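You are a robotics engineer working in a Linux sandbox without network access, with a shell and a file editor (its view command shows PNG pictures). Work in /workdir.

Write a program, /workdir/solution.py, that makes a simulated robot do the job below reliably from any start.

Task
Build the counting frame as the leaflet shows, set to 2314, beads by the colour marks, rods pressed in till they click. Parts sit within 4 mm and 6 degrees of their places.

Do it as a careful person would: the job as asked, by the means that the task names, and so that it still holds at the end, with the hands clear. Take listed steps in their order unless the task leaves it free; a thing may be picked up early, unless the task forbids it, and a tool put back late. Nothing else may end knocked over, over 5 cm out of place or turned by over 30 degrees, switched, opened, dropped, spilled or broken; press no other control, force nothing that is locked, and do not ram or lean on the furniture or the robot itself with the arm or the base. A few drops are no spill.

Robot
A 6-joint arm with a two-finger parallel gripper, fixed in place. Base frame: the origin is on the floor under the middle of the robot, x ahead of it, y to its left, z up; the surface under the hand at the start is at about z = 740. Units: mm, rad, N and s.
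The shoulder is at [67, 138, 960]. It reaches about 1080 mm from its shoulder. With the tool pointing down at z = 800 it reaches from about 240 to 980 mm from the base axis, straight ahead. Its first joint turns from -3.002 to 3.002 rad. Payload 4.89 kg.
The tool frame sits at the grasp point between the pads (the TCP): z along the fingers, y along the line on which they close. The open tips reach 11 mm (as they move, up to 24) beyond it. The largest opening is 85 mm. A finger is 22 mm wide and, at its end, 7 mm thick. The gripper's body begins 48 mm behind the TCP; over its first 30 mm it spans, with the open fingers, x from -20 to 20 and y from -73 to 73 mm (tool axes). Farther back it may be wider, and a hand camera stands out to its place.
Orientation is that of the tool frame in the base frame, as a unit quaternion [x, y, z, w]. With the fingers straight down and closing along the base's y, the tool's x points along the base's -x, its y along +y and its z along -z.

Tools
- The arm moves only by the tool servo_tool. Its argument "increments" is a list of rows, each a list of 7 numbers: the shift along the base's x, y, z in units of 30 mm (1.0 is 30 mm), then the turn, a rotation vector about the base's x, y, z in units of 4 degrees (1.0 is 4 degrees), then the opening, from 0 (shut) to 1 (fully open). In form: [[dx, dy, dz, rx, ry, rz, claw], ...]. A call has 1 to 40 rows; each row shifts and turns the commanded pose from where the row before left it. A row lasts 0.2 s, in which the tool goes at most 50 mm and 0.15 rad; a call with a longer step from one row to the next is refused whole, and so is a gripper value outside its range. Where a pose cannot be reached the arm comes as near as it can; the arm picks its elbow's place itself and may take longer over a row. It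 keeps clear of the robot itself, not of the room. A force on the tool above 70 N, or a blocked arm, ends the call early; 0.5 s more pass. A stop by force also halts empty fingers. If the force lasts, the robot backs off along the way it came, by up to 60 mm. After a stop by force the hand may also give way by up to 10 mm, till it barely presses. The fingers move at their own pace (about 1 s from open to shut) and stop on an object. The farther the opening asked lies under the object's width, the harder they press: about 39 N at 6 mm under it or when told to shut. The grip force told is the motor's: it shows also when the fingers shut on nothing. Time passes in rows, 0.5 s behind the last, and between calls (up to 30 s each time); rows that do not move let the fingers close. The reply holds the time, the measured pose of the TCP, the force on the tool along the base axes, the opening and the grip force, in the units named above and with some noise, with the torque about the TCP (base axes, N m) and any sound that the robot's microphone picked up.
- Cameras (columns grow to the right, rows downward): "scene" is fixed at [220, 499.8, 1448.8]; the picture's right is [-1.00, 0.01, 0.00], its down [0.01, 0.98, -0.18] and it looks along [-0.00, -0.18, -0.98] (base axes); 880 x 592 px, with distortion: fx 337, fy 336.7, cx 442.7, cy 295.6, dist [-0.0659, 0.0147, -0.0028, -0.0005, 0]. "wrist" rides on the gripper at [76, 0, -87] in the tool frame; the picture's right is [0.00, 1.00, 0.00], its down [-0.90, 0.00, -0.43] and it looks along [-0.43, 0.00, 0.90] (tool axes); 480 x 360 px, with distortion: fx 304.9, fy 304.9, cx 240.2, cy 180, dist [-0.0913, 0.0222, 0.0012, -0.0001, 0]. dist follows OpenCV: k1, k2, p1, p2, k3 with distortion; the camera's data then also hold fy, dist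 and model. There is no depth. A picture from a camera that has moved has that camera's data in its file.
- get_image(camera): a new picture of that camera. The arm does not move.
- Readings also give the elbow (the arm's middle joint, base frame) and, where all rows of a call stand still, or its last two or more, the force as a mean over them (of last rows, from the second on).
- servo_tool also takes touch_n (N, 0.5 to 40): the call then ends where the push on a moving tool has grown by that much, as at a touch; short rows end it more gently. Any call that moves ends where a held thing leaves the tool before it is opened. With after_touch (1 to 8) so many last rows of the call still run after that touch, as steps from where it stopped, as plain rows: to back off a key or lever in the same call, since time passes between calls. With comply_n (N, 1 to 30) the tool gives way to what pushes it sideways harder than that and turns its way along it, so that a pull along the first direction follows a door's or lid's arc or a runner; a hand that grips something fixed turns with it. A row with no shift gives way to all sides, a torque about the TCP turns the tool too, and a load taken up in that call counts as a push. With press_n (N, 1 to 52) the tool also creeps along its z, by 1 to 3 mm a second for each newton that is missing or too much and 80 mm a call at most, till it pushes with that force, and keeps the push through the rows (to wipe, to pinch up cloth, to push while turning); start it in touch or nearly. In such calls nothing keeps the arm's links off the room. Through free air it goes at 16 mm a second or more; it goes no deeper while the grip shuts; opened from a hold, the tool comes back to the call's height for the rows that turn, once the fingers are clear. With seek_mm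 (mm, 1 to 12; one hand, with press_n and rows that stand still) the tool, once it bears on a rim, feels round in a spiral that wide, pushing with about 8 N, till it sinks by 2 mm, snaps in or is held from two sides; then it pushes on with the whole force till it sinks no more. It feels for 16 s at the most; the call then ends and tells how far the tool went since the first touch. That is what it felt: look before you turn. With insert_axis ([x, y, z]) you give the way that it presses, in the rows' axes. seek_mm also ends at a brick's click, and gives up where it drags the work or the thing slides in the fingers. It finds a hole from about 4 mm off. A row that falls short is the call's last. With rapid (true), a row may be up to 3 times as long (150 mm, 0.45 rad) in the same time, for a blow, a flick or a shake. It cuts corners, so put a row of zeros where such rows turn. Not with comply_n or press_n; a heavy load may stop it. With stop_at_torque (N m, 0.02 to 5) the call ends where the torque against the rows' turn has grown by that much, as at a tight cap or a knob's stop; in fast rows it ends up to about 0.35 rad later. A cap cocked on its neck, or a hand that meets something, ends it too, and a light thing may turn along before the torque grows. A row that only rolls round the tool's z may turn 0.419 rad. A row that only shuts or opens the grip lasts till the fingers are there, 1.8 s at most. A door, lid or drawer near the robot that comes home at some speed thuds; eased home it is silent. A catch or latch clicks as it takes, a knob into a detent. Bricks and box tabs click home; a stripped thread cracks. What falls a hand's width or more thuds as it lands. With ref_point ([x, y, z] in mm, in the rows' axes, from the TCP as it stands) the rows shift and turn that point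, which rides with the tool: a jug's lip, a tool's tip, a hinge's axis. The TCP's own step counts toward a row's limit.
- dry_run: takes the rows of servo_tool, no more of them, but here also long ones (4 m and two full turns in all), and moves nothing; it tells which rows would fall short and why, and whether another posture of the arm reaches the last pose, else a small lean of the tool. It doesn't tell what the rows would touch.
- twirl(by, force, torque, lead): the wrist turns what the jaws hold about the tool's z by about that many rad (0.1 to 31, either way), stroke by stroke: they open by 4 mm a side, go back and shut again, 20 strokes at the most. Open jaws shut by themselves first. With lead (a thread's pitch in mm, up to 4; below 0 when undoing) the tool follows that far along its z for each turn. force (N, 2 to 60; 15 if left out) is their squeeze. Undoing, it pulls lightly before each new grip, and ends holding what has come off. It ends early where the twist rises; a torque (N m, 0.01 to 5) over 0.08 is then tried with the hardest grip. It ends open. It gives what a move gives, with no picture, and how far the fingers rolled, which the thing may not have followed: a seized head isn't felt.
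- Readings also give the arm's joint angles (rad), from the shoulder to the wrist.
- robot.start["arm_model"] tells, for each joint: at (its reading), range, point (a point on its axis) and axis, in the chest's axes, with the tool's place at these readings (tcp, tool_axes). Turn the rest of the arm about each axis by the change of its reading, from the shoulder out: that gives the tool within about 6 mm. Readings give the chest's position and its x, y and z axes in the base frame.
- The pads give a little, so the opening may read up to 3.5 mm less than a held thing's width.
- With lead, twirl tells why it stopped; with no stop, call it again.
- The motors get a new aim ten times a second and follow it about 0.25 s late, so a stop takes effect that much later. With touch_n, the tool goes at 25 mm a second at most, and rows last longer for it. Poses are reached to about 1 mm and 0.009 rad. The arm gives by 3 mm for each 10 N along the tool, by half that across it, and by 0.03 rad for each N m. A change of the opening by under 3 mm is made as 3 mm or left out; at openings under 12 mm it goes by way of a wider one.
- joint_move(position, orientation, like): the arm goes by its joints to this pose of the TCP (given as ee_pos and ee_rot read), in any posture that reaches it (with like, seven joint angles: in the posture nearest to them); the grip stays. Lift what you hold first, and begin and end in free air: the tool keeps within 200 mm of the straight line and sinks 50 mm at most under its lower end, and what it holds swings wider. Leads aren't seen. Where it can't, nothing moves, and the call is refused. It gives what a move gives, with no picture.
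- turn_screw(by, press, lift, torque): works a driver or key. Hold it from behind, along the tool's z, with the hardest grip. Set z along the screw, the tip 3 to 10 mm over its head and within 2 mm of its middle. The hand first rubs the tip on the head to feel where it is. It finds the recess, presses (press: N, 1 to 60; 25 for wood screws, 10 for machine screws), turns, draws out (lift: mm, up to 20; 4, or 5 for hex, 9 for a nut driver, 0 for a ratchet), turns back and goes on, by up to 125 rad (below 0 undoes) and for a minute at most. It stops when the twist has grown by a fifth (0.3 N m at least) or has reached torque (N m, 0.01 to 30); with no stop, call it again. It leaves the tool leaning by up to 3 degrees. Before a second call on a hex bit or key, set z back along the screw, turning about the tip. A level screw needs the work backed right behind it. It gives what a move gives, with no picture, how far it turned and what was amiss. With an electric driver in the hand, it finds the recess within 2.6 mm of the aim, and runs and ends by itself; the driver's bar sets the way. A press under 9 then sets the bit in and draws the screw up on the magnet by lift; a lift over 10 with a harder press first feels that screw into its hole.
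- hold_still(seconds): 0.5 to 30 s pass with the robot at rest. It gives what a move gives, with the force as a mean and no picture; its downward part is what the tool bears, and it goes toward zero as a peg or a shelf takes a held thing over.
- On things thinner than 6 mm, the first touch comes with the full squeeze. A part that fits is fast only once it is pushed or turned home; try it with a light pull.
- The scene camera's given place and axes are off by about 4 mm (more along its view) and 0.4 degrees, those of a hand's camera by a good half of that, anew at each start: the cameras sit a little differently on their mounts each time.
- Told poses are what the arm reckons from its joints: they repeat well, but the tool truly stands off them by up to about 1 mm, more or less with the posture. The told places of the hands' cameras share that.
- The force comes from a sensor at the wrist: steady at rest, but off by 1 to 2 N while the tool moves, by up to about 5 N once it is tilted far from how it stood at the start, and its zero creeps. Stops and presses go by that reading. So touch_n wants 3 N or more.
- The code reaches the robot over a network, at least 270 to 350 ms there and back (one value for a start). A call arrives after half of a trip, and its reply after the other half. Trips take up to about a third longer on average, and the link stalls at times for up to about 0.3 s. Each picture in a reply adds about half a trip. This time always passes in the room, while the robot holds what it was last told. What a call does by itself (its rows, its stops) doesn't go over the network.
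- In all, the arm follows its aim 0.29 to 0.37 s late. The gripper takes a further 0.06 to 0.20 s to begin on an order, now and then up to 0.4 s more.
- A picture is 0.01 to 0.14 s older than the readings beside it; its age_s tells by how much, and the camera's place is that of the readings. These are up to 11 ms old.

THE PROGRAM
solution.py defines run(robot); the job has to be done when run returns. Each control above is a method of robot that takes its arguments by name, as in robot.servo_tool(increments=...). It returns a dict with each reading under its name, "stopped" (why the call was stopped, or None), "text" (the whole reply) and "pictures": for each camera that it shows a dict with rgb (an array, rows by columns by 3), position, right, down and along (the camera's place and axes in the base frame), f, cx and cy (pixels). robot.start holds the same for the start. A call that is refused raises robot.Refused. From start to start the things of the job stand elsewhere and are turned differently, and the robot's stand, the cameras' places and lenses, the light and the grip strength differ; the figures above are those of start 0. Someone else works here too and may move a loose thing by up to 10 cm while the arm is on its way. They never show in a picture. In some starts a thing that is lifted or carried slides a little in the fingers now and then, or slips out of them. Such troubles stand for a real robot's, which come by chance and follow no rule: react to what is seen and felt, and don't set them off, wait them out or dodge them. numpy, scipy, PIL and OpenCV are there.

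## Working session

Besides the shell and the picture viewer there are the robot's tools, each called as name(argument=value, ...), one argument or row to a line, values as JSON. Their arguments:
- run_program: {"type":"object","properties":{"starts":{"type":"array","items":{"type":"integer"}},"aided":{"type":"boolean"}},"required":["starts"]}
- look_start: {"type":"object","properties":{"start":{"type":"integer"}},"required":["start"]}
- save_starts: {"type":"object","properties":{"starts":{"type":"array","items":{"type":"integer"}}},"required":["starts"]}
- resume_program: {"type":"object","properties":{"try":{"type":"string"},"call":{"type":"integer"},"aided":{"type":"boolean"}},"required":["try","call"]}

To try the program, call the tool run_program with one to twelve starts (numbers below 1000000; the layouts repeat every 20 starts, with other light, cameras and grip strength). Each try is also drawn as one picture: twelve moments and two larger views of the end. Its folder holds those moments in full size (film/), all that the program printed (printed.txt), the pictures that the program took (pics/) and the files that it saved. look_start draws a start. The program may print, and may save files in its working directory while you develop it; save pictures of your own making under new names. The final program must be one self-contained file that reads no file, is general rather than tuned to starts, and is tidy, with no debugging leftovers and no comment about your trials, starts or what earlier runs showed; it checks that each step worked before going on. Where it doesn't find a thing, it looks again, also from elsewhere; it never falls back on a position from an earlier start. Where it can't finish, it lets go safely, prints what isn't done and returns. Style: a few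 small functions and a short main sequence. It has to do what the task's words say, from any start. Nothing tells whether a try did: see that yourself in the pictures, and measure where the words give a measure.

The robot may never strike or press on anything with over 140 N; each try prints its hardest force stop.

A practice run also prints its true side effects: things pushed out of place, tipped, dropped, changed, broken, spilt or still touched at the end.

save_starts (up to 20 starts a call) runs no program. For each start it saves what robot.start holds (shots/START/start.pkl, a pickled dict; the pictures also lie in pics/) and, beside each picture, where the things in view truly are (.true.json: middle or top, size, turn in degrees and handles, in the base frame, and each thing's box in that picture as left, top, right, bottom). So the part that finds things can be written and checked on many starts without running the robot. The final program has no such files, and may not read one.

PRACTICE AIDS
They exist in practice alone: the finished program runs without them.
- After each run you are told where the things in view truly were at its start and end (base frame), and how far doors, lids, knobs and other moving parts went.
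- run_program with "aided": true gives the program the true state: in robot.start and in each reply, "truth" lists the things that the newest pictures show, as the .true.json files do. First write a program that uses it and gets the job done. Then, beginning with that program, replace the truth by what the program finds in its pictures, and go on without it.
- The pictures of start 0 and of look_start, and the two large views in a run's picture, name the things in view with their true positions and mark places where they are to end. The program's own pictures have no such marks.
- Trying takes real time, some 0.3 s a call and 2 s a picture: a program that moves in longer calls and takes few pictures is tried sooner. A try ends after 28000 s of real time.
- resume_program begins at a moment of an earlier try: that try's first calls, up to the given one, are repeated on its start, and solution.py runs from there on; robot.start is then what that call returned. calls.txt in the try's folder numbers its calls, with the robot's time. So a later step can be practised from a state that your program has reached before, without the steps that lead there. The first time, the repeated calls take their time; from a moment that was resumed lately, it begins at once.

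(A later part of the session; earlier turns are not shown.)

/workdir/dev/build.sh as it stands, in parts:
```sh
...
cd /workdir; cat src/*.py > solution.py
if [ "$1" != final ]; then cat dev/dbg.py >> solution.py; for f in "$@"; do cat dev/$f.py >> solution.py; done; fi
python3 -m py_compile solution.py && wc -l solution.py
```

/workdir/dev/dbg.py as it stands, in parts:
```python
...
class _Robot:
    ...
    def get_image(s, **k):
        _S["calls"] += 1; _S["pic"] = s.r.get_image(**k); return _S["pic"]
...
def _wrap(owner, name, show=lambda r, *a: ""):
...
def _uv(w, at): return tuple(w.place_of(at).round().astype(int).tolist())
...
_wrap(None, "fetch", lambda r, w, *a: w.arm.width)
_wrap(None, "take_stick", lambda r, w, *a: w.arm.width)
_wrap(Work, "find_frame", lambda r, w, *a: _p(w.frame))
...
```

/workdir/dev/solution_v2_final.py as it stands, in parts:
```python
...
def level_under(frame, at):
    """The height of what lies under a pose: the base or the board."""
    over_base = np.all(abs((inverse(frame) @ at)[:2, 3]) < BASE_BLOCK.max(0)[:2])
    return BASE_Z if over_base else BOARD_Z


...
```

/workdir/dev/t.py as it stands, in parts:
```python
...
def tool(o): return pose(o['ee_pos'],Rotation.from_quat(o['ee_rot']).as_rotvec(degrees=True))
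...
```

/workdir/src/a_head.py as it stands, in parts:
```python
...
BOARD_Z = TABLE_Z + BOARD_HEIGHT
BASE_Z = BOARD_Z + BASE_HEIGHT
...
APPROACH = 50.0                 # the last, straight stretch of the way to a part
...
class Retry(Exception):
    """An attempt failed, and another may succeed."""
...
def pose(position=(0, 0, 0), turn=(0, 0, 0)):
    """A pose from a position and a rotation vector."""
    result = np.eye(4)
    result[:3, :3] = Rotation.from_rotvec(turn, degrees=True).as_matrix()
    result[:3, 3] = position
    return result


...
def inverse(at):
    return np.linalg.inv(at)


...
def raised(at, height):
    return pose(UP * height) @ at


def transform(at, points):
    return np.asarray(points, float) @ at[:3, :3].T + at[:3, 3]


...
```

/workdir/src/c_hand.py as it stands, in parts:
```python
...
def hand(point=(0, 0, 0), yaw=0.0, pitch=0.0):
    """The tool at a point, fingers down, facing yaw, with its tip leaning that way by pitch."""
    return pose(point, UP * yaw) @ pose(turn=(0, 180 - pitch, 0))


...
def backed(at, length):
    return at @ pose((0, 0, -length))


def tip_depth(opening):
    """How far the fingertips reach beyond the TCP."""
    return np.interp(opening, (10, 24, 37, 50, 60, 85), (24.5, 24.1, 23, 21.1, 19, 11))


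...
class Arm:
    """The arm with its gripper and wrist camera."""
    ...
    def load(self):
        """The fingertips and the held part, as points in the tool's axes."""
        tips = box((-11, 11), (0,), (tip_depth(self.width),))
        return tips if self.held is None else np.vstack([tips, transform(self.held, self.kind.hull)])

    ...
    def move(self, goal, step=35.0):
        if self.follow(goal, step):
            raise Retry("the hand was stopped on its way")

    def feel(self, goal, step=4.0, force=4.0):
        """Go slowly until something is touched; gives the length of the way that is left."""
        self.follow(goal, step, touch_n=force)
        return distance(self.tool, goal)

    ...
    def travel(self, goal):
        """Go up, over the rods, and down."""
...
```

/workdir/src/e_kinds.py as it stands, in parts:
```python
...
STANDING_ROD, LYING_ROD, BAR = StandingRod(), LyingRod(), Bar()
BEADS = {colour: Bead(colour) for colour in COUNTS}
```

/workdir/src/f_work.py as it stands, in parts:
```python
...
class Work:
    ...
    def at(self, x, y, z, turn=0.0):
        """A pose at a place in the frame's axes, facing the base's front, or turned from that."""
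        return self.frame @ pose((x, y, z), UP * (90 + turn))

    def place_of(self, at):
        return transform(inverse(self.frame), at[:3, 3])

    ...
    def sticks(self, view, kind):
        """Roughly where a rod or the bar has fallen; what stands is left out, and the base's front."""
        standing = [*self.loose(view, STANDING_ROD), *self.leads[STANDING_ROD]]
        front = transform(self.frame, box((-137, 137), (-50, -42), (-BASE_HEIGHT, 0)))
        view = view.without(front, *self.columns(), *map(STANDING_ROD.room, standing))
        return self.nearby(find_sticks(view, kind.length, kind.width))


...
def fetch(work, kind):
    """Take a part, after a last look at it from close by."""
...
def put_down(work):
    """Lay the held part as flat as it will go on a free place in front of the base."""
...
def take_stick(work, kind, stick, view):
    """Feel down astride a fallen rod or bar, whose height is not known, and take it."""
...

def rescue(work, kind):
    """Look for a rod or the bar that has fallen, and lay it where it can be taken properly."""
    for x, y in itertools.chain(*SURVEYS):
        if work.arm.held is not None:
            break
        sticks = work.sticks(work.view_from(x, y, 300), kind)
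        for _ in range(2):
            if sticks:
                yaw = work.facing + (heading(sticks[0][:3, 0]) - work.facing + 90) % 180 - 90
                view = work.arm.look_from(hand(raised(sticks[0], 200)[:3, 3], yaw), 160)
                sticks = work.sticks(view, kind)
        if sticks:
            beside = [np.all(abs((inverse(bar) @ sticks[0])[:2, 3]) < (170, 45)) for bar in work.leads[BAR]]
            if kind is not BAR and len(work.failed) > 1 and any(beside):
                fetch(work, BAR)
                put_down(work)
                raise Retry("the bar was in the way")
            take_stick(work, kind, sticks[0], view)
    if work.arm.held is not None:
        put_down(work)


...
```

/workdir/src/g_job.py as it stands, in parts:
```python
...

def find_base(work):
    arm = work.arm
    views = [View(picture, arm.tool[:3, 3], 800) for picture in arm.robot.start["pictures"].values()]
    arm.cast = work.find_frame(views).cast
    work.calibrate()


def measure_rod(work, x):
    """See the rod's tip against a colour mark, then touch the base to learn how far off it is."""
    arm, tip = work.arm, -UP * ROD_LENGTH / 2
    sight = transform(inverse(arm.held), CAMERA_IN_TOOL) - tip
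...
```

```bash
cd /workdir; python3 - <<'E'
def sub(f,a,b):
    s=open(f).read(); assert s.count(a)==1,(f,a,s.count(a)); open(f,'w').write(s.replace(a,b))
sub('src/f_work.py','''            beside = [np.all(abs((inverse(bar) @ sticks[0])[:2, 3]) < (170, 45)) for bar in work.leads[BAR]]
            if kind is not BAR and len(work.failed) > 1 and any(beside):
                fetch(work, BAR)
                put_down(work)
                raise Retry("the bar was in the way")
            take_stick(work, kind, sticks[0], view)
''','''            if work.failed and make_room(work, kind, sticks[0]):
                raise Retry("the part lay too close to another")
            take_stick(work, kind, sticks[0], view)
''')
sub('src/f_work.py','''def rescue(work, kind):''','''def make_room(work, kind, stick):
    """Push a stick that lies along the base out past its end, or lay the bar away from a rod beside it."""
    arm, (x, y, _) = work.arm, work.place_of(stick)
    if abs(x) < 100 and 25 < abs(y) < 75 and abs(stick[:3, 0] @ work.frame[:3, 0]) > 0.95:
        side, z = np.sign(y), level_under(work.frame, stick) - BASE_Z + 7
        start, end = (backed(work.at(along - kind.length / 2, y + 4 * side, z) @ hand(pitch=-25 * side),
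                             tip_depth(0)) for along in (x - 40, 111))
        arm.opening = 0.0
        arm.travel(raised(start, 45))
        if arm.feel(start) < 3:
            arm.feel(end, 5, 10)
        arm.move(backed(arm.tool, APPROACH))
        return True
    if kind is not BAR and any(np.all(abs((inverse(at) @ stick)[:2, 3]) < (170, 35)) for at in work.leads[BAR]):
        fetch(work, BAR)
        put_down(work)
        return True
    return False


def rescue(work, kind):''')
sub('dev/dbg.py','''_wrap(None, "take_stick",''','''_wrap(None, "make_room", lambda r, *a: r)
_wrap(None, "carry", lambda r, w, *a: _S.pop("path", ""))
_move = Arm.move
def _mv(self, goal, *a):
    if self.held is not None: _S["path"] = _S.get("path", "")[-120:] + f" ({_uv(_S['work'], goal)[:2]} {transform(goal, self.load)[:, 2].min() - BOARD_Z:.0f})"
    else: _S["path"] = ""
    return _move(self, goal, *a)
Arm.move = _mv
_wrap(None, "take_stick",''')
E
cat > dev/mkresume.py <<'E'
import sys,pickle,numpy as np
d=pickle.load(open(f'runs/{sys.argv[1]}/v{int(sys.argv[2]):03d}.pkl','rb'))
A=lambda x:'np.array(%r)'%np.asarray(x).tolist()
open('dev/resume.py','w').write(f'''
def find_base(work):
    a = work.arm; a.cast, a.mount, a.drift, work.frame = {A(d['cast'])}, {A(d['mount'])}, {A(d['drift'])}, {A(d['frame'])}
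    work.stacks.update({d['stacks']!r}); a.width = a.opening = 85.0
    for k, l in {{ {', '.join(repr(k)+': ['+','.join(map(A,l))+']' for k,l in d['leads'].items())} }}.items():
        work.leads[{{"Bar": BAR, "StandingRod": STANDING_ROD, "LyingRod": LYING_ROD, **BEADS}}[k]] = l
_set_rod = set_rod
def set_rod(work, colour):
    if colour not in work.stacks: _set_rod(work, colour)
''')
E
cat > dev/dropbar.py <<'E'

import os
_B = {"v": np.random.default_rng(int.from_bytes(os.urandom(4), "big")).uniform(-75, -5)}
_servo = _Robot.servo_tool
def _dropping(s, **k):
    w = _S["work"]; rows = [list(r) for r in k["increments"]]
    if _B["v"] is not None and w.arm.held is not None and w.arm.kind is BAR and len(k) == 1:
        p = w.arm.tool.copy()
        if w.place_of(p)[2] > 100 and w.place_of(pose(p[:3, 3] + 30 * np.sum(rows, 0)[:3]))[1] > _B["v"]:
            total = np.sum(rows, 0); v0 = w.place_of(p)[1]; v1 = w.place_of(pose(p[:3, 3] + 30 * total[:3]))[1]
            f = (_B["v"] - v0) / (v1 - v0)
            _servo(s, increments=[list(total[:6] * f / 4) + [0]] * 4)
            _servo(s, increments=[[0] * 6 + [0.42]] * 2); _S["ev"].append(f"DROP at v={_B['v']:.0f}"); _B["v"] = None
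            _servo(s, increments=[[0, 0, 1, 0, 0, 0, 0.42]] * 3)
            t = [t for t in s.get_image(camera="scene")["truth"] + s.get_image(camera="wrist")["truth"] if t["name"] == "top bar"]
            _S["ev"].append(str([(w.place_of(pose(x["centre"])).round().tolist(), x["yaw"], x["tilt"]) for x in t[:1]]))
            return _servo(s, increments=[[0] * 7] * 2)
    return _servo(s, **k)
_Robot.servo_tool = _dropping
E
grep -n "count_stack" runs/017_start101/log.txt | tail -1; sed -n 318,326p runs/017_start101/calls.txt
```

```text
250:[312 583] count_stack ['blue'] 4
318 594.4 s servo_tool
319 596.1 s servo_tool
320 597.7 s servo_tool
321 599.4 s servo_tool
322 600.5 s servo_tool
323 600.8 s get_image
324 602.2 s servo_tool
325 603.3 s servo_tool
326 604.5 s servo_tool
```

```bash
cd /workdir && ls && ls dev src && wc -l src/* && cat dev/build.sh
```

```text
__pycache__
dev
pics
runs
shots
solution.py
src
start0
dev:
a.png
beads.pkl
build.sh
cal.pkl
cam.py
chk.py
col.py
dbg.py
drop.py
dropbar.py
e1.py
e2.py
e3.py
e4.py
e5.py
exp1.py
held.py
lib.py
low.py
m1.py
mkresume.py
mont.py
sc0.png
sc1.png
sc2.png
sc3.png
sc4.png
seq.py
show.py
showp.py
solution_v1_final.py
solution_v2_final.py
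src_v1
t.py
t1.py
t10.py
t11.py
t12.py
t13.py
t14.py
t15.py
t16.py
t17.py
t18.py
t19.py
t2.py
t20.py
t21.py
t22.py
t23.py
t24.py
t3.py
t4.py
t5.py
t6.py
t7.py
t8.py
t9.py
u.py

src:
a_head.py
b_view.py
c_hand.py
d_find.py
e_kinds.py
f_work.py
g_job.py
  148 src/a_head.py
  189 src/b_view.py
  146 src/c_hand.py
   95 src/d_find.py
  147 src/e_kinds.py
  315 src/f_work.py
  126 src/g_job.py
 1166 total
#!/bin/sh
cd /workdir; cat src/*.py > solution.py
if [ "$1" != final ]; then cat dev/dbg.py >> solution.py; for f in "$@"; do cat dev/$f.py >> solution.py; done; fi
python3 -m py_compile solution.py && wc -l solution.py
```

```bash
cd /workdir && cat src/a_head.py src/b_view.py src/c_hand.py
```

```text
"""Build the counting frame: four rods, the beads for 2314, then the top bar.

Every part is measured by fitting its outline to the wrist camera's picture: where it lies, and
again in the fingers before it is fitted. Poses are 4 x 4 matrices; units are mm, degrees and N.
The frame's axes start in the middle of the base's top: x along the holes, y away from the marks.
"""
import copy
import itertools
import re
from collections import defaultdict
from contextlib import suppress

import cv2
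import numpy as np
from scipy.spatial.transform import Rotation

COUNTS = {"red": 2, "yellow": 3, "green": 1, "blue": 4}     # thousands, hundreds, tens, ones
HOLES = {"red": -93.0, "yellow": -31.0, "green": 31.0, "blue": 93.0}
MARK_Y = -34.0
ROD_LENGTH, BEAD_HEIGHT, BAR_HEIGHT = 130.0, 18.0, 18.0
BOARD_HEIGHT, BASE_HEIGHT, HOLDER_HEIGHT = 8.0, 32.0, 30.0
HOLE_DEPTH, SLOT_DEPTH, BAR_HOLE_DEPTH = 20.0, 22.0, 11.0   # in the base, the holder and the bar
ROD_TOP = ROD_LENGTH - HOLE_DEPTH
BAR_TOP = ROD_TOP - BAR_HOLE_DEPTH + BAR_HEIGHT
TABLE_Z = 740.0
BOARD_Z = TABLE_Z + BOARD_HEIGHT
BASE_Z = BOARD_Z + BASE_HEIGHT

SHOULDER_AXIS, CAMERA_IN_TOOL = (60.0, 0.0, 960.0), (75.7, 0.0, -86.7)
FULL_OPENING = 85.0
APPROACH = 50.0                 # the last, straight stretch of the way to a part
MOST_SKEW = 15                  # of a bead in the fingers that are to thread it
ATTEMPTS = 8
PLAN_STEP = 2.0                 # the grid of a picture that is laid flat
UP = np.array([0.0, 0.0, 1.0])

# Places around the frame from which parts are looked for: first the near ones, then all over.
SURVEYS = (((-250, -110), (0, -110), (250, -110)),
           ((360, -30), (130, 0), (-130, 0), (-360, -60), (-250, -200), (0, -200), (250, -200)))

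# Shades of each material as log(red / green), log(green / blue) under white light.
SHADES = {
    "grey": [(0.0, 0.0)],
    "wood": [(0.16, 0.29), (0.19, 0.36), (0.21, 0.46)],
    "brown": [(0.27, 0.26), (0.33, 0.35)],
    "red": [(0.92, 0.05), (0.45, 0.02)],
    "yellow": [(0.20, 1.10), (0.17, 0.74)],
    "green": [(-0.65, 0.17), (-0.33, 0.08)],
    "blue": [(-0.38, -0.62), (-0.20, -0.33)],
}


class Retry(Exception):
    """An attempt failed, and another may succeed."""


class Lost(Retry):
    """A part has left the fingers, or is not to be found."""


class GiveUp(Exception):
    """A step could not be done."""


def persevere(step, *arguments):
    for _ in range(ATTEMPTS):
        try:
            return step(*arguments)
        except Retry as trouble:
            reason = trouble
    raise GiveUp(reason)


# ---------------------------------------------------------------- poses and shapes

def unit(vector):
    return vector / np.maximum(np.linalg.norm(vector, axis=-1, keepdims=True), 1e-9)


def pose(position=(0, 0, 0), turn=(0, 0, 0)):
    """A pose from a position and a rotation vector."""
    result = np.eye(4)
    result[:3, :3] = Rotation.from_rotvec(turn, degrees=True).as_matrix()
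    result[:3, 3] = position
    return result


def turn_of(at):
    return Rotation.from_matrix(at[:3, :3]).as_rotvec(degrees=True)


def placed(at, position):
    """The same orientation at another position."""
    result = at.copy()
    result[:3, 3] = position
    return result


def inverse(at):
    return np.linalg.inv(at)


def distance(a, b):
    return np.linalg.norm(a[:3, 3] - b[:3, 3])


def raised(at, height):
    return pose(UP * height) @ at


def transform(at, points):
    return np.asarray(points, float) @ at[:3, :3].T + at[:3, 3]


def heading(vector):
    return np.degrees(np.arctan2(vector[1], vector[0]))


def angle(a, b):
    return np.degrees(np.arccos(np.clip(unit(a) @ unit(b), -1, 1)))


def wrapped(degrees):
    return (degrees + 180) % 360 - 180


def box(x, y, z):
    return np.array(list(itertools.product(x, y, z)), float)


def compass(count):
    turns = np.linspace(0, 2 * np.pi, count, endpoint=False)
    return np.stack([np.cos(turns), np.sin(turns), np.zeros(count)], 1)


def rings(*radius_and_height):
    return np.vstack([compass(48) * radius + UP * z for radius, z in radius_and_height])


# A shape is a list of convex point sets, each with the name of what shows inside its outline.
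MARKS = [(box((x - 25, x + 25), (MARK_Y - 9, MARK_Y + 9), (0,)), c) for c, x in HOLES.items()]
BASE = MARKS + [(rings((5.3, 0)) + (x, 0, 0), "hole") for x in HOLES.values()]
BASE_BLOCK = box((-137, 137), (-49, 49), (-BASE_HEIGHT, 0))
HOLDER = [(box((-45, 45), (-45, 45), (-HOLDER_HEIGHT, 0)), "brown")]
HOLDER_TOP = [(box((-45, 45), (-45, 45), (0,)), "brown")]
ROD = [(rings((3.8, -65), (5, -63.8), (5, 63.8), (3.8, 65)), "wood")]
ROD_HEAD = [(rings((5, -35), (5, 63.8), (3.8, 65)), "wood")]
TOP_BAR = [(box((-112, 112), (-12, 12), (-9, 9)), "wood")]


# ---------------------------------------------------------------- pictures

def white_of(rgb):
    """The colour of the brightest nearly neutral things in a picture."""
    pixels = cv2.blur(rgb, (5, 5)).reshape(-1, 3)[::7] + 1.0
    neutral = pixels[(pixels.max(1) < 1.35 * pixels.min(1)) & (pixels.max(1) < 250)]
    pixels = neutral if len(neutral) > 100 else pixels
    return np.median(pixels[pixels.sum(1) >= np.percentile(pixels.sum(1), 75)], axis=0)


def sample(image, pixels):
    flat = np.clip(pixels, -9, 9999).astype(np.float32).reshape(pixels.shape[0], -1, 2)
    values = cv2.remap(image, flat, None, cv2.INTER_LINEAR, borderMode=cv2.BORDER_CONSTANT)
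    return values.reshape(pixels.shape[:-1] + image.shape[2:])


class View:
    """A picture, its camera, and how much each pixel looks like each material.

    The table is searched within extent of middle. cast is the camera's tint; mount and drift
    correct its told pose."""

    def __init__(self, picture, middle, extent, cast=None, mount=np.eye(4), drift=0.0):
        axes = np.array([picture["right"], picture["down"], picture["along"]]).T
        self.middle, self.extent, self.grids = middle, extent, {}
        self.told = pose(picture["position"] - drift, turn_of(axes))
        self.camera = self.told @ mount
        self.focal = np.array([picture["f"], picture.get("fy", picture["f"])])
        self.centre = np.array([picture["cx"], picture["cy"]])
        self.dist = np.array(picture.get("dist", np.zeros(5)), float)
        white = white_of(picture["rgb"])
        self.cast = white / white[1] if cast is None else cast
        rgb = (picture["rgb"] / (self.cast * white[1])).astype(np.float32)
        self.rgb = cv2.GaussianBlur(rgb, (0, 0), 0.7)
        log = np.log(cv2.GaussianBlur(rgb, (0, 0), 1.0) + 0.015)
        a, b = log[..., 0] - log[..., 1], log[..., 1] - log[..., 2]
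        far = {name: np.min([np.hypot(a - p, b - q) for p, q in shades], axis=0)
               for name, shades in SHADES.items()}
        weight = {name: np.exp(-d / 0.04) for name, d in far.items()}
        total = sum(weight.values()) + 1e-30
        self.like = {name: w / total for name, w in weight.items()}
        self.like["thing"] = np.clip(1 - 2 * self.like["grey"], 0, 1)
        self.like["hole"] = -1.5 * log.mean(2)
        self.like["bore"] = -1.2 * np.log(np.ptp(self.rgb, axis=2) + 0.03)
        self.clear = np.zeros(a.shape, np.float32)
        self.clear[3:-3, 3:-3] = 1

    def plane(self, points):
        local = (points - self.camera[:3, 3]) @ self.camera[:3, :3]
        return np.clip(local[..., :2] / np.maximum(local[..., 2:], 1.0), -3, 3)

    def project(self, points):
        x, y = np.moveaxis(self.plane(points), -1, 0)
        k1, k2, p1, p2, k3 = self.dist
        r = np.minimum(x * x + y * y, 3.0)
        gain = 1 + r * (k1 + r * (k2 + r * k3))
        return np.stack([x * gain + 2 * p1 * x * y + p2 * (r + 2 * x * x),
                         y * gain + 2 * p2 * x * y + p1 * (r + 2 * y * y)], -1) * self.focal + self.centre

    def without(self, *solids):
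        """The same view, less what these convex point sets cover."""
        other = copy.copy(self)
        other.clear = self.clear.copy()
        for points in solids:
            cv2.fillConvexPoly(other.clear, cv2.convexHull(self.project(points).astype(np.int32)), 0)
        return other

    def shows(self, name, points):
        """How much the picture looks like a material at those of these points that are in sight."""
        pixels = self.project(points)
        clear = sample(self.clear, pixels)
        return (sample(self.like[name], pixels) * clear).sum() / max(clear.sum(), 0.5)

    def plan(self, name, z):
        """Where a material shows, laid flat at height z: a grid of points and a mask on it."""
        if z not in self.grids:
            ticks = np.arange(-self.extent, self.extent, PLAN_STEP)
            x, y = np.meshgrid(ticks + self.middle[0], ticks + self.middle[1])
            points = np.stack([x, y, np.full_like(x, z)], -1)
            self.grids[z] = points, self.project(points)
        points, pixels = self.grids[z]
        return points, (sample(self.like[name] * self.clear, pixels) > 0.5).astype(np.uint8)

    def edges(self, name, pixels, normals, reach):
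        """Along each normal: how far out the material ends, and whether such an edge shows."""
        steps = np.arange(-reach - 2.5, reach + 2.6, 0.5)
        line = pixels[:, None] + steps[:, None] * normals[:, None]
        side = normals[:, None, ::-1] * (1, -1)
        rgb, like = (sum(sample(image, line + s * side) for s in (-1, 0, 1)) / 3
                     for image in (self.rgb, self.like[name]))
        change = rgb[:, 2:] - rgb[:, :-2]
        slope = np.linalg.norm(change - 0.6 * change.mean(2, keepdims=True), axis=2)
        drop = np.clip(like[:, :-10] - like[:, 10:], 0, 1)
        score = slope[:, 4:-4] * drop * np.exp(-0.5 * (steps[5:-5] / reach) ** 2)
        rows, best = np.arange(len(pixels)), score.argmax(1)
        window = best[:, None] + 4 + np.arange(-3, 4)
        peak = slope[rows[:, None], window]
        peak = np.maximum(peak - 0.6 * peak.max(1, keepdims=True), 0) + 1e-9
        offset = (steps[1:-1][window] * peak).sum(1) / peak.sum(1)
        return offset, drop[rows, best] > 0.3


def match(view, shape, at, reach):
    """Pair points of a shape's outline with edges in the picture.

    Gives the points (shape's axes), the edges' pixels, their normals, and which were found."""
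    parts = []
    for points, name in shape:
        world = transform(at, points)
        ring = cv2.convexHull(view.plane(world).astype(np.float32), returnPoints=False).ravel()
        ring = np.append(ring, ring[0])
        run = np.append(0, np.cumsum(np.linalg.norm(np.diff(view.plane(world[ring]), axis=0), axis=1)))
        marks = np.linspace(0, run[-1], int(np.clip(run[-1] * view.focal[0] / 2, 16, 400)), endpoint=False)
        own, ahead = (np.stack([np.interp(marks + d, run, c) for c in points[ring].T], 1)
                      for d in (run[-1] * 1e-3, run[-1] * 1.1e-3))
        pixels = view.project(transform(at, own))
        normals = unit(view.project(transform(at, ahead)) - pixels)[:, ::-1] * (1, -1)
        offset, found = view.edges(name, pixels, normals, reach)
        seen = sample(view.clear, pixels) > 0.9
        parts.append([p[seen] for p in (own, pixels + offset[:, None] * normals, normals, found)])
    return [np.concatenate(p) for p in zip(*parts)]


def misses(view, at, points, pixels, normals):
    return ((view.project(transform(at, points)) - pixels) * normals).sum(1)


def solve(residuals, start, spread, scale):
    """Robust least squares, with each unknown expected within its spread of zero."""
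    x, prior = np.array(start, float), 1 / np.square(np.maximum(spread, 1e-4))
    for _ in range(4):
        r = residuals(x)
        slopes = np.array([(residuals(x + 1e-3 * e) - r) / 1e-3 for e in np.eye(len(x))])
        weighted = slopes / (1 + (r / scale) ** 2) ** 2
        x -= np.linalg.solve(weighted @ slopes.T + np.diag(prior), weighted @ r + prior * x)
    return x


def fit(view, shape, guess, spread, reach=8.0):
    """Move a shape onto its edges. Gives its pose and the share of its outline that agrees.

    spread: how far it may lie from the guess, along and about the guess's own axes."""
    x = np.zeros(6)
    for r in (reach, reach, max(reach / 2, 3), 3, 2, 2):
        *pairs, found = match(view, shape, guess @ pose(x[:3], x[3:]), r)
        if found.sum() < 10:
            return guess, 0.0
        pairs = [p[found] for p in pairs]
        x = solve(lambda d: misses(view, guess @ pose(d[:3], d[3:]), *pairs), x, spread, r * 0.7)
    at = guess @ pose(x[:3], x[3:])
    return at, (np.abs(misses(view, at, *pairs)) < 1.2).sum() / len(found)


def best_fit(view, shape, guesses, spread, enough, reach=8.0):
    """Try guesses until one fits well enough; gives the best pose and its share."""
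    best = None, -1.0
    for guess in guesses:
        at, share = fit(view, shape, guess, spread, reach)
        if share > best[1] + 0.04:
            best = at, share
        if best[1] > enough:
            break
    return best


def fit_mount(views, frame):
    """Find how the wrist camera truly sits, and where the base is, from views of the base."""
    matches = []
    for view in views:
        at, share = fit(view, BASE, frame, (5, 5, 5, 1, 1, 1), 10)
        *pairs, found = match(view, BASE, at, 2)
        if share > 0.5:
            matches.append((view, [p[found] for p in pairs]))
    if len(matches) < 3:
        raise Retry("the base shows in too few views")

    def residuals(x):
        for view, _ in matches:
            view.camera = view.told @ pose(x[:3], x[3:6])
        return np.concatenate([misses(v, frame @ pose(x[6:9], x[9:]), *pairs) for v, pairs in matches])

    x = np.zeros(12)
    for scale in (20, 5, 2):
        x = solve(residuals, x, (0.5, 0.5, 0.5, 0.1, 0.1, 0.1, 20, 20, 20, 0, 0, 5), scale)
    if np.median(np.abs(residuals(x))) > 0.45:
        raise Retry("the views of the base disagree")
    return pose(x[:3], x[3:6]), frame @ pose(x[6:9], x[9:])


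# ---------------------------------------------------------------- the arm

def hand(point=(0, 0, 0), yaw=0.0, pitch=0.0):
    """The tool at a point, fingers down, facing yaw, with its tip leaning that way by pitch."""
    return pose(point, UP * yaw) @ pose(turn=(0, 180 - pitch, 0))


def yaw_of(tool):
    return heading(tool[:3, 1]) - 90


def backed(at, length):
    return at @ pose((0, 0, -length))


def tip_depth(opening):
    """How far the fingertips reach beyond the TCP."""
    return np.interp(opening, (10, 24, 37, 50, 60, 85), (24.5, 24.1, 23, 21.1, 19, 11))


def fingers(opening):
    """The pads and their links as convex point sets in the tool's axes."""
    half, tip = opening / 2, tip_depth(opening)
    pad = np.vstack([box((-11.5, 11.5), (half, half + 8), (tip + 0.5,)),
                     box((-11.5, 11.5), (half, half + 16), (tip - 38,))])
    link = np.vstack([box((-9, 9), (half, half + 20), (tip - 36,)), box((-17, 17), (13, 70), (-60,))])
    return [part * (1, side, 1) for part in (pad, link) for side in (-1, 1)]


def reachable(at):
    """Whether upper arm and forearm reach this pose of the tool with some bend left."""
    wrist = backed(at, 242)[:3, 3] - SHOULDER_AXIS
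    out = np.sqrt(max(wrist[:2] @ wrist[:2] - 134 ** 2, 1))
    bearing = np.arctan2(wrist[1], wrist[0]) - np.arctan2(134, out)
    lean = np.arctan2(at[:2, 2] @ (np.cos(bearing), np.sin(bearing)), -at[2, 2])
    return np.hypot(out - 100 * np.cos(lean), wrist[2] - 100 * np.sin(lean)) < 800


def within_reach(at):
    """The same place, with the tool leaning outward as far as the arm needs."""
    side = unit(np.cross(at[:3, 3], UP))
    leaning = (placed(pose(turn=side * lean) @ at, at[:3, 3]) for lean in range(0, 46, 2))
    return next(filter(reachable, leaning), at)


def poses_between(start, goal, step):
    """Poses along a straight line, turning by way of the middle of the wrist's range."""
    neutral = hand(yaw=heading(goal[:3, 3]))
    a, b = (np.append(at[:3, 3], turn_of(at @ inverse(neutral))) for at in (start, goal))
    count = int(max(distance(start, goal) / step, np.linalg.norm(b[3:] - a[3:]) / 6.9)) + 1
    return [pose(x[:3], x[3:]) @ neutral for x in np.linspace(a, b, count + 1)]


class Arm:
    """The arm with its gripper and wrist camera."""

    def __init__(self, robot):
        self.robot, self.opening, self.clicked = robot, FULL_OPENING, False
        self.kind, self.held = None, None       # the held part, and its pose in the tool's axes
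        self.cast, self.mount, self.drift = None, np.eye(4), np.zeros(3)
        self.note(robot.start)

    @property
    def load(self):
        """The fingertips and the held part, as points in the tool's axes."""
        tips = box((-11, 11), (0,), (tip_depth(self.width),))
        return tips if self.held is None else np.vstack([tips, transform(self.held, self.kind.hull)])

    def note(self, reply):
        turn = Rotation.from_quat(reply["ee_rot"]).as_rotvec(degrees=True)
        self.tool, self.width = pose(reply["ee_pos"], turn), reply["width"]
        self.clicked |= bool(re.search("heard.*(snap|click)", reply["text"]))

    def send(self, rows, **options):
        """Run rows; tells whether they were stopped."""
        increments = [[*map(float, row), self.opening / FULL_OPENING] for row in rows]
        reply = self.robot.servo_tool(increments=increments, **options)
        self.note(reply)
        if self.held is not None and (self.width < 4 or "left the tool" in reply["text"]):
            self.held = None
            raise Lost("the part slipped out of the fingers")
        return bool(reply["stopped"])

    def follow(self, goal, step, **options):
        poses = poses_between(self.tool, goal, step)
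        rows = [[*(b - a)[:3, 3] / 30, *turn_of(b @ inverse(a)) / 4] for a, b in zip(poses, poses[1:])]
        return any(self.send(rows[first:first + 40], **options) for first in range(0, len(rows), 40))

    def move(self, goal, step=35.0):
        if self.follow(goal, step):
            raise Retry("the hand was stopped on its way")

    def feel(self, goal, step=4.0, force=4.0):
        """Go slowly until something is touched; gives the length of the way that is left."""
        self.follow(goal, step, touch_n=force)
        return distance(self.tool, goal)

    def settle(self, goal):
        """Come down to a pose in short moves, each correcting what the last one left."""
        for height in (8, 4, 2, 0):
            self.move(raised(goal, height), 20)
            errors = transform(self.tool, self.load) - transform(goal, self.load)
            if height < 8 and np.linalg.norm(errors[:, :2], axis=1).max() < 0.5:
                break

    def travel(self, goal):
        """Go up, over the rods, and down."""
        hang = max(at[2, 3] - transform(at, self.load)[:, 2].min() for at in (self.tool, goal))
        height = BASE_Z + ROD_TOP + 30 + hang
        for at in (self.tool, goal):
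            if at[2, 3] < height - 3:
                self.move(within_reach(raised(at, height - at[2, 3])))
        self.move(within_reach(goal))

    def press(self, force):
        self.send(np.zeros((6, 6)), press_n=force, insert_axis=[0, 0, -1])

    def grip(self, opening):
        self.held, self.opening = None, opening
        self.send(np.zeros((2, 6)))

    def take(self, kind, held):
        """Shut the fingers on a part and lift it."""
        self.grip(0)
        if not 0.35 * kind.width < self.width < kind.width + 4:
            self.release(kind)
            raise Retry("the fingers missed the part")
        self.kind, self.held = kind, held
        self.move(within_reach(raised(self.tool, 35)), 15)

    def release(self, kind):
        self.grip(kind.opening)
        self.move(backed(self.tool, APPROACH))

    def look(self, extent=420):
        picture = self.robot.get_image(camera="wrist")["pictures"]["wrist"]
        view = View(picture, self.tool[:3, 3], extent, self.cast, self.mount, self.drift)
        return view.without(*(transform(self.tool, part) for part in fingers(self.width)))

    def look_from(self, at, extent=420):
        if self.held is None:
            self.opening = FULL_OPENING
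        self.travel(at)
        return self.look(extent)
```

```bash
cd /workdir && cat src/d_find.py src/e_kinds.py
```

```text
# ---------------------------------------------------------------- finding things in a view

def disc(radius):
    size = 2 * int(radius / PLAN_STEP) + 1
    return cv2.getStructuringElement(cv2.MORPH_ELLIPSE, (size, size))


def outlines(mask, gap):
    """The outer outlines in a mask, with gaps of this width bridged."""
    closed = cv2.morphologyEx(mask, cv2.MORPH_CLOSE, disc(gap / 2))
    return cv2.findContours(closed, cv2.RETR_EXTERNAL, cv2.CHAIN_APPROX_NONE)[0]


def patches(view, name, z, gap=0):
    """Each patch of a material at height z: its pose (x along it), its length and its width."""
    points, mask = view.plan(name, z)
    for outline in outlines(mask, gap):
        centre, (a, b), turn = cv2.minAreaRect(outline)
        at = pose(points[0, 0] + np.append(centre, 0) * PLAN_STEP, UP * (turn + 90 * (b > a)))
        yield at, (max(a, b) + 1) * PLAN_STEP, (min(a, b) + 1) * PLAN_STEP


def distinct(poses, apart):
    kept = []
    for at in poses:
        if all(distance(at, other) > apart for other in kept):
            kept.append(at)
    return kept


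def level_under(frame, at):
    """The height of what lies under a pose: the base or the board."""
    over_base = np.all(abs((inverse(frame) @ at)[:2, 3]) < BASE_BLOCK.max(0)[:2])
    return BASE_Z if over_base else BOARD_Z


def find_frames(view):
    """Likely poses of the base, the best first, from pairs of its colour marks."""
    marks = [(x, at[:3, 3]) for colour, x in HOLES.items()
             for at, length, width in patches(view, colour, BASE_Z) if 25 < length < 75 and width < 45]
    scored = []
    for (x, p), (x2, p2) in itertools.combinations(marks, 2):
        if x2 > x and abs(np.linalg.norm(p2 - p) - (x2 - x)) < 15:
            at = pose((p + p2) / 2, UP * heading(p2 - p)) @ pose((-(x + x2) / 2, -MARK_Y, 0))
            score = sum(view.shows(c, transform(at, box((h - 15, h, h + 15), (MARK_Y,), (0,))))
                        for c, h in HOLES.items())
            wood = view.shows("wood", transform(at, box((-120, -62, 0, 62, 120), (-12, 10, 30), (0,))))
            scored.append((score * wood, at))
    return distinct([at for score, at in sorted(scored, key=lambda s: -s[0]) if score > 0.8], 30)


def find_holders(view):
    for at, length, width in patches(view, "brown", BOARD_Z + HOLDER_HEIGHT, 16):
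        if width > 70 and length < 150:
            guesses = [at @ pose(turn=UP * turn) for turn in (0, 20, -20, 45)]
            holder, share = max((best_fit(view, shape, guesses, (10, 10, 1, 0, 0, 10), 0.7, 14)
                                 for shape in (HOLDER_TOP, HOLDER)), key=lambda result: result[1])
            if share > 0.5:
                yield holder


def find_sticks(view, length, width):
    """Roughly where sticks of wood lie, the clearest first; on wood they show by their dark flanks."""
    along, across = np.meshgrid(np.arange(-view.extent, view.extent, 5.0),
                                np.arange(-view.extent, view.extent, 1.0), indexing="ij")
    grid, half, scored = np.dstack([along, across, 0 * along]), width // 2, []
    for turn in range(0, 180, 3):
        at = pose((*view.middle[:2], BOARD_Z + 20), UP * turn)
        pixels = view.project(transform(at, grid))
        wood, dark, clear = (sample(im, pixels) for im in (view.like["wood"], view.like["hole"], view.clear))
        dark = cv2.blur(dark, (1, 3))
        flank, core = cv2.dilate(dark, np.ones((1, 5))), cv2.blur(dark, (half, 1))
        sides = [np.maximum(4 * (np.roll(flank, side * (half + 1), 1) - core),
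                            1 - np.roll(wood, side * (half + 4), 1)) for side in (-1, 1)]
        evidence = cv2.blur(wood * clear, (width - 3, 1)) * np.clip(np.minimum(*sides), 0, 1)
        score = cv2.blur(evidence, (1, length // 5), borderType=cv2.BORDER_CONSTANT)
        scored.append((score.max(), at @ pose(grid.reshape(-1, 3)[score.argmax()])))
    return [at for score, at in sorted(scored, key=lambda s: -s[0]) if score > 0.55]


def count_beads(view, frame, colour):
    """How many beads are on a rod, by how high their colour reaches behind it."""
    hole = transform(frame, (HOLES[colour], 0, 0))
    behind = pose(hole, UP * heading(hole - view.camera[:3, 3]))
    tops = [transform(behind, box((10,), (-9, 9), (BEAD_HEIGHT * n,))) for n in range(1, 6)]
    return sum(view.shows(colour, top) > 0.5 for top in tops)


def clutter(view):
    """Points on whatever shows on the table; broad things are taken to be tall as well."""
    points, mask = view.plan("thing", BOARD_Z + BEAD_HEIGHT)
    low, broad = (cv2.morphologyEx(mask, cv2.MORPH_OPEN, disc(r)) > 0 for r in (3, 30))
    return np.vstack([points[low][::3], points[broad][::7] + UP * 50])


# ---------------------------------------------------------------- the kinds of parts

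def pinch(foot, width, skew):
    """The tool pitched by skew, with its fingertips as near to a place on a surface as they can go."""
    edge = np.clip(11 * np.tan(np.radians(skew)), -11, 11)
    lift = 1.5 + (11 - abs(edge)) * abs(np.sin(np.radians(skew)))
    return foot @ hand(UP * lift, 0, skew) @ pose((-edge, 0, -tip_depth(width)))


class Kind:
    """A sort of part, with the ways to find it in a view and to take it.

    Its width lies between the pads, which come to it with opening. spread is how far it may lie from
    where it was found; enough is the share of its outline that has to show in the fingers.
    A grasp is the part's pose with its x the way that the hand faces, the tool's pose, and a cost."""

    @property
    def hull(self):
        return self.shape[0][0]

    def refit(self, view, guess):
        return fit(view, self.shape, guess, self.spread)

    def room(self, at):
        """A convex point set a little larger than the part."""
        return transform(at, self.hull + 3 * np.sign(self.hull))


class StandingRod(Kind):
    shape, width, opening, enough = ROD, 10, 30.0, 0.2
    spread = (1.5, 1.5, 0.3, 0.3, 0.1, 0)

    def find(self, view, frame):
        """Rods upright in the holder, or else one that has dropped back and sticks in a slot's mouth."""
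        for holder in find_holders(view):
            yield from (list(self.in_slots(view, holder, ROD, (0, 4.5), 0.4))
                        or self.in_slots(view, holder, ROD_HEAD, range(7, 26, 3), 0.85))

    def in_slots(self, view, holder, shape, leans, enough):
        stances = [pose(turn=lean * way) @ pose(UP * (ROD_LENGTH / 2 - min(SLOT_DEPTH, 100 / max(lean, 1))))
                   for lean in leans for way in compass(int(1.7 * lean) + 1)]
        stretches = [box((0,), (0,), (z, z + 4, z + 8)) for z in (52, 0, -38)]
        for slot in box((-26, 26), (-26, 26), (0,)):
            guesses = (holder @ pose(slot) @ stance for stance in stances)
            wooden = (at for at in guesses
                      if all(view.shows("wood", transform(at, s)) > 0.5 for s in stretches))
            rod, share = best_fit(view, shape, wooden, (1, 1, 1, 0.5, 0.5, 0), enough, 4)
            if share > enough:
                yield rod

    def grasps(self, rod):
        for yaw, skew in itertools.product(range(0, 360, 15), range(0, 16, 3)):
            part = rod @ pose(turn=UP * yaw)
            yield part, part @ hand(UP * (ROD_LENGTH / 2 - 24), 0, skew), 0.2 * skew


class LyingRod(Kind):
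    shape, length, width, opening, enough = ROD, 130, 10, 30.0, 0.2
    spread = (0.3, 5, 8, 3, 0.1, 0)

    def find(self, view, frame):
        for at, length, width in patches(view.without(transform(frame, BASE_BLOCK)), "wood", BOARD_Z + 5):
            if 100 < length < 160 and width < 20:
                rod, share = self.refit(view, at @ pose(turn=(0, 90, 0)))
                if share > 0.5:
                    yield rod

    def grasps(self, rod):
        """By one end and aslant, so that the hand can stand it up by leaning the other way."""
        for turn in (0, 180):
            flat = pose(rod[:3, 3], UP * (heading(rod[:3, 2]) + turn))
            yield flat @ pose(turn=(0, 90, 0)), pinch(flat @ pose((50, 0, -5)), self.width, -45), 0


class Bead(Kind):
    width, opening, enough = 37, 52.0, 0.6
    spread = (5, 5, 5, 2, 2, 0)

    def __init__(self, colour):
        self.colour = colour
        self.shape = [(rings((15, -9), (18.85, -5), (18.85, 5), (15, 9)), colour), (rings((6, 7.5)), "bore")]

    def find(self, view, frame):
        points, mask = view.plan(self.colour, BOARD_Z + BEAD_HEIGHT / 2)
        filled = cv2.drawContours(np.zeros_like(mask), outlines(mask, 5), -1, 1, cv2.FILLED)
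        depth = cv2.GaussianBlur(cv2.distanceTransform(filled, cv2.DIST_L2, 5), (0, 0), 1) * PLAN_STEP
        peaks = (depth == cv2.dilate(depth, disc(14))) & (depth > 6) & (depth < 30)
        for flat in distinct([pose(point) for point in points[peaks]], 14):
            guesses = [flat] + [flat @ pose(UP * 10, 90 * way) for way in compass(8)]
            bead, share = best_fit(view, self.shape, guesses, (10, 10, 8, 12, 12, 0), 0.8)
            inside = view.project(transform(bead, rings((13, -8), (16, 0), (13, 8))))
            filled = sample(view.like[self.colour] * view.clear, inside).mean()
            is_mark = angle(bead[:3, 2], UP) > 40 and level_under(frame, bead) == BASE_Z
            in_place = TABLE_Z - 10 < bead[2, 3] < BASE_Z + 35
            if share > 0.62 and share + filled > 1.48 and in_place and not is_mark:
                yield self.at_rest(view, bead)

    def refit(self, view, guess):
        bead, share = super().refit(view, guess)
        return self.at_rest(view, bead), share

    def at_rest(self, view, bead):
        """Move a bead along the line of sight onto what it lies on, as gloss makes it seem lower."""
        if angle(bead[:3, 2], UP) < 6:
            bead = pose(bead[:3, 3], UP * (heading(bead[:3, 1]) - 90))
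        gaps = np.array([TABLE_Z, BOARD_Z, BASE_Z]) - transform(bead, self.hull)[:, 2].min()
        sight = view.camera[:3, 3] - bead[:3, 3]
        return pose(sight / sight[2] * next((gap for gap in gaps if -2 < gap < 10), 0)) @ bead

    def grasps(self, bead):
        """Across its rim; one that stands on edge may also be taken by its faces."""
        if angle(bead[:3, 2], UP) > 55:
            for turn, shift in itertools.product((0, 180, 90, -90), (0, 6, -6)):
                tool = hand(bead[:3, 3], heading(bead[:3, 2]) + turn) @ pose((shift, 0, -15))
                yield bead, within_reach(tool), 0.3 * abs(shift) + 8 * (abs(turn) == 90)
            return
        for spin, skew in itertools.product(range(0, 360, 15), range(-45, 46, 5)):
            part = bead @ pose(turn=UP * spin)
            roll = abs(angle(part[:3, 1], UP) - 90)
            if roll < 15:
                tool = pinch(part @ pose(-UP * BEAD_HEIGHT / 2), self.width, skew)
                yield part, tool, 0.5 * roll + 0.2 * abs(skew) + 6 * (abs(skew) > MOST_SKEW)


class Bar(Kind):
    shape, length, width, opening, enough = TOP_BAR, 224, 24, 44.0, 0.6
    spread = (5, 5, 2, 0, 1, 2)

    def find(self, view, frame):
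        view = view.without(transform(frame, BASE_BLOCK))
        for at, length, width in patches(view, "wood", BOARD_Z + BAR_HEIGHT / 2):
            if 190 < length < 270 and 15 < width < 50:
                guesses = [at @ pose((0, y, 0)) for y in (0, 9, -9)]
                bar, share = best_fit(view, self.shape, guesses, (10, 10, 3, 0, 2, 5), 0.85)
                if share > 0.6:
                    yield bar

    def grasps(self, bar):
        """Off its middle, so that the camera sees its near end."""
        for part, (x, cost) in itertools.product((bar, bar @ pose(turn=UP * 180)), ((-40, 0), (-90, 8))):
            yield part, pinch(part @ pose((x, 0, -BAR_HEIGHT / 2)), self.width, 0), cost


STANDING_ROD, LYING_ROD, BAR = StandingRod(), LyingRod(), Bar()
BEADS = {colour: Bead(colour) for colour in COUNTS}
```

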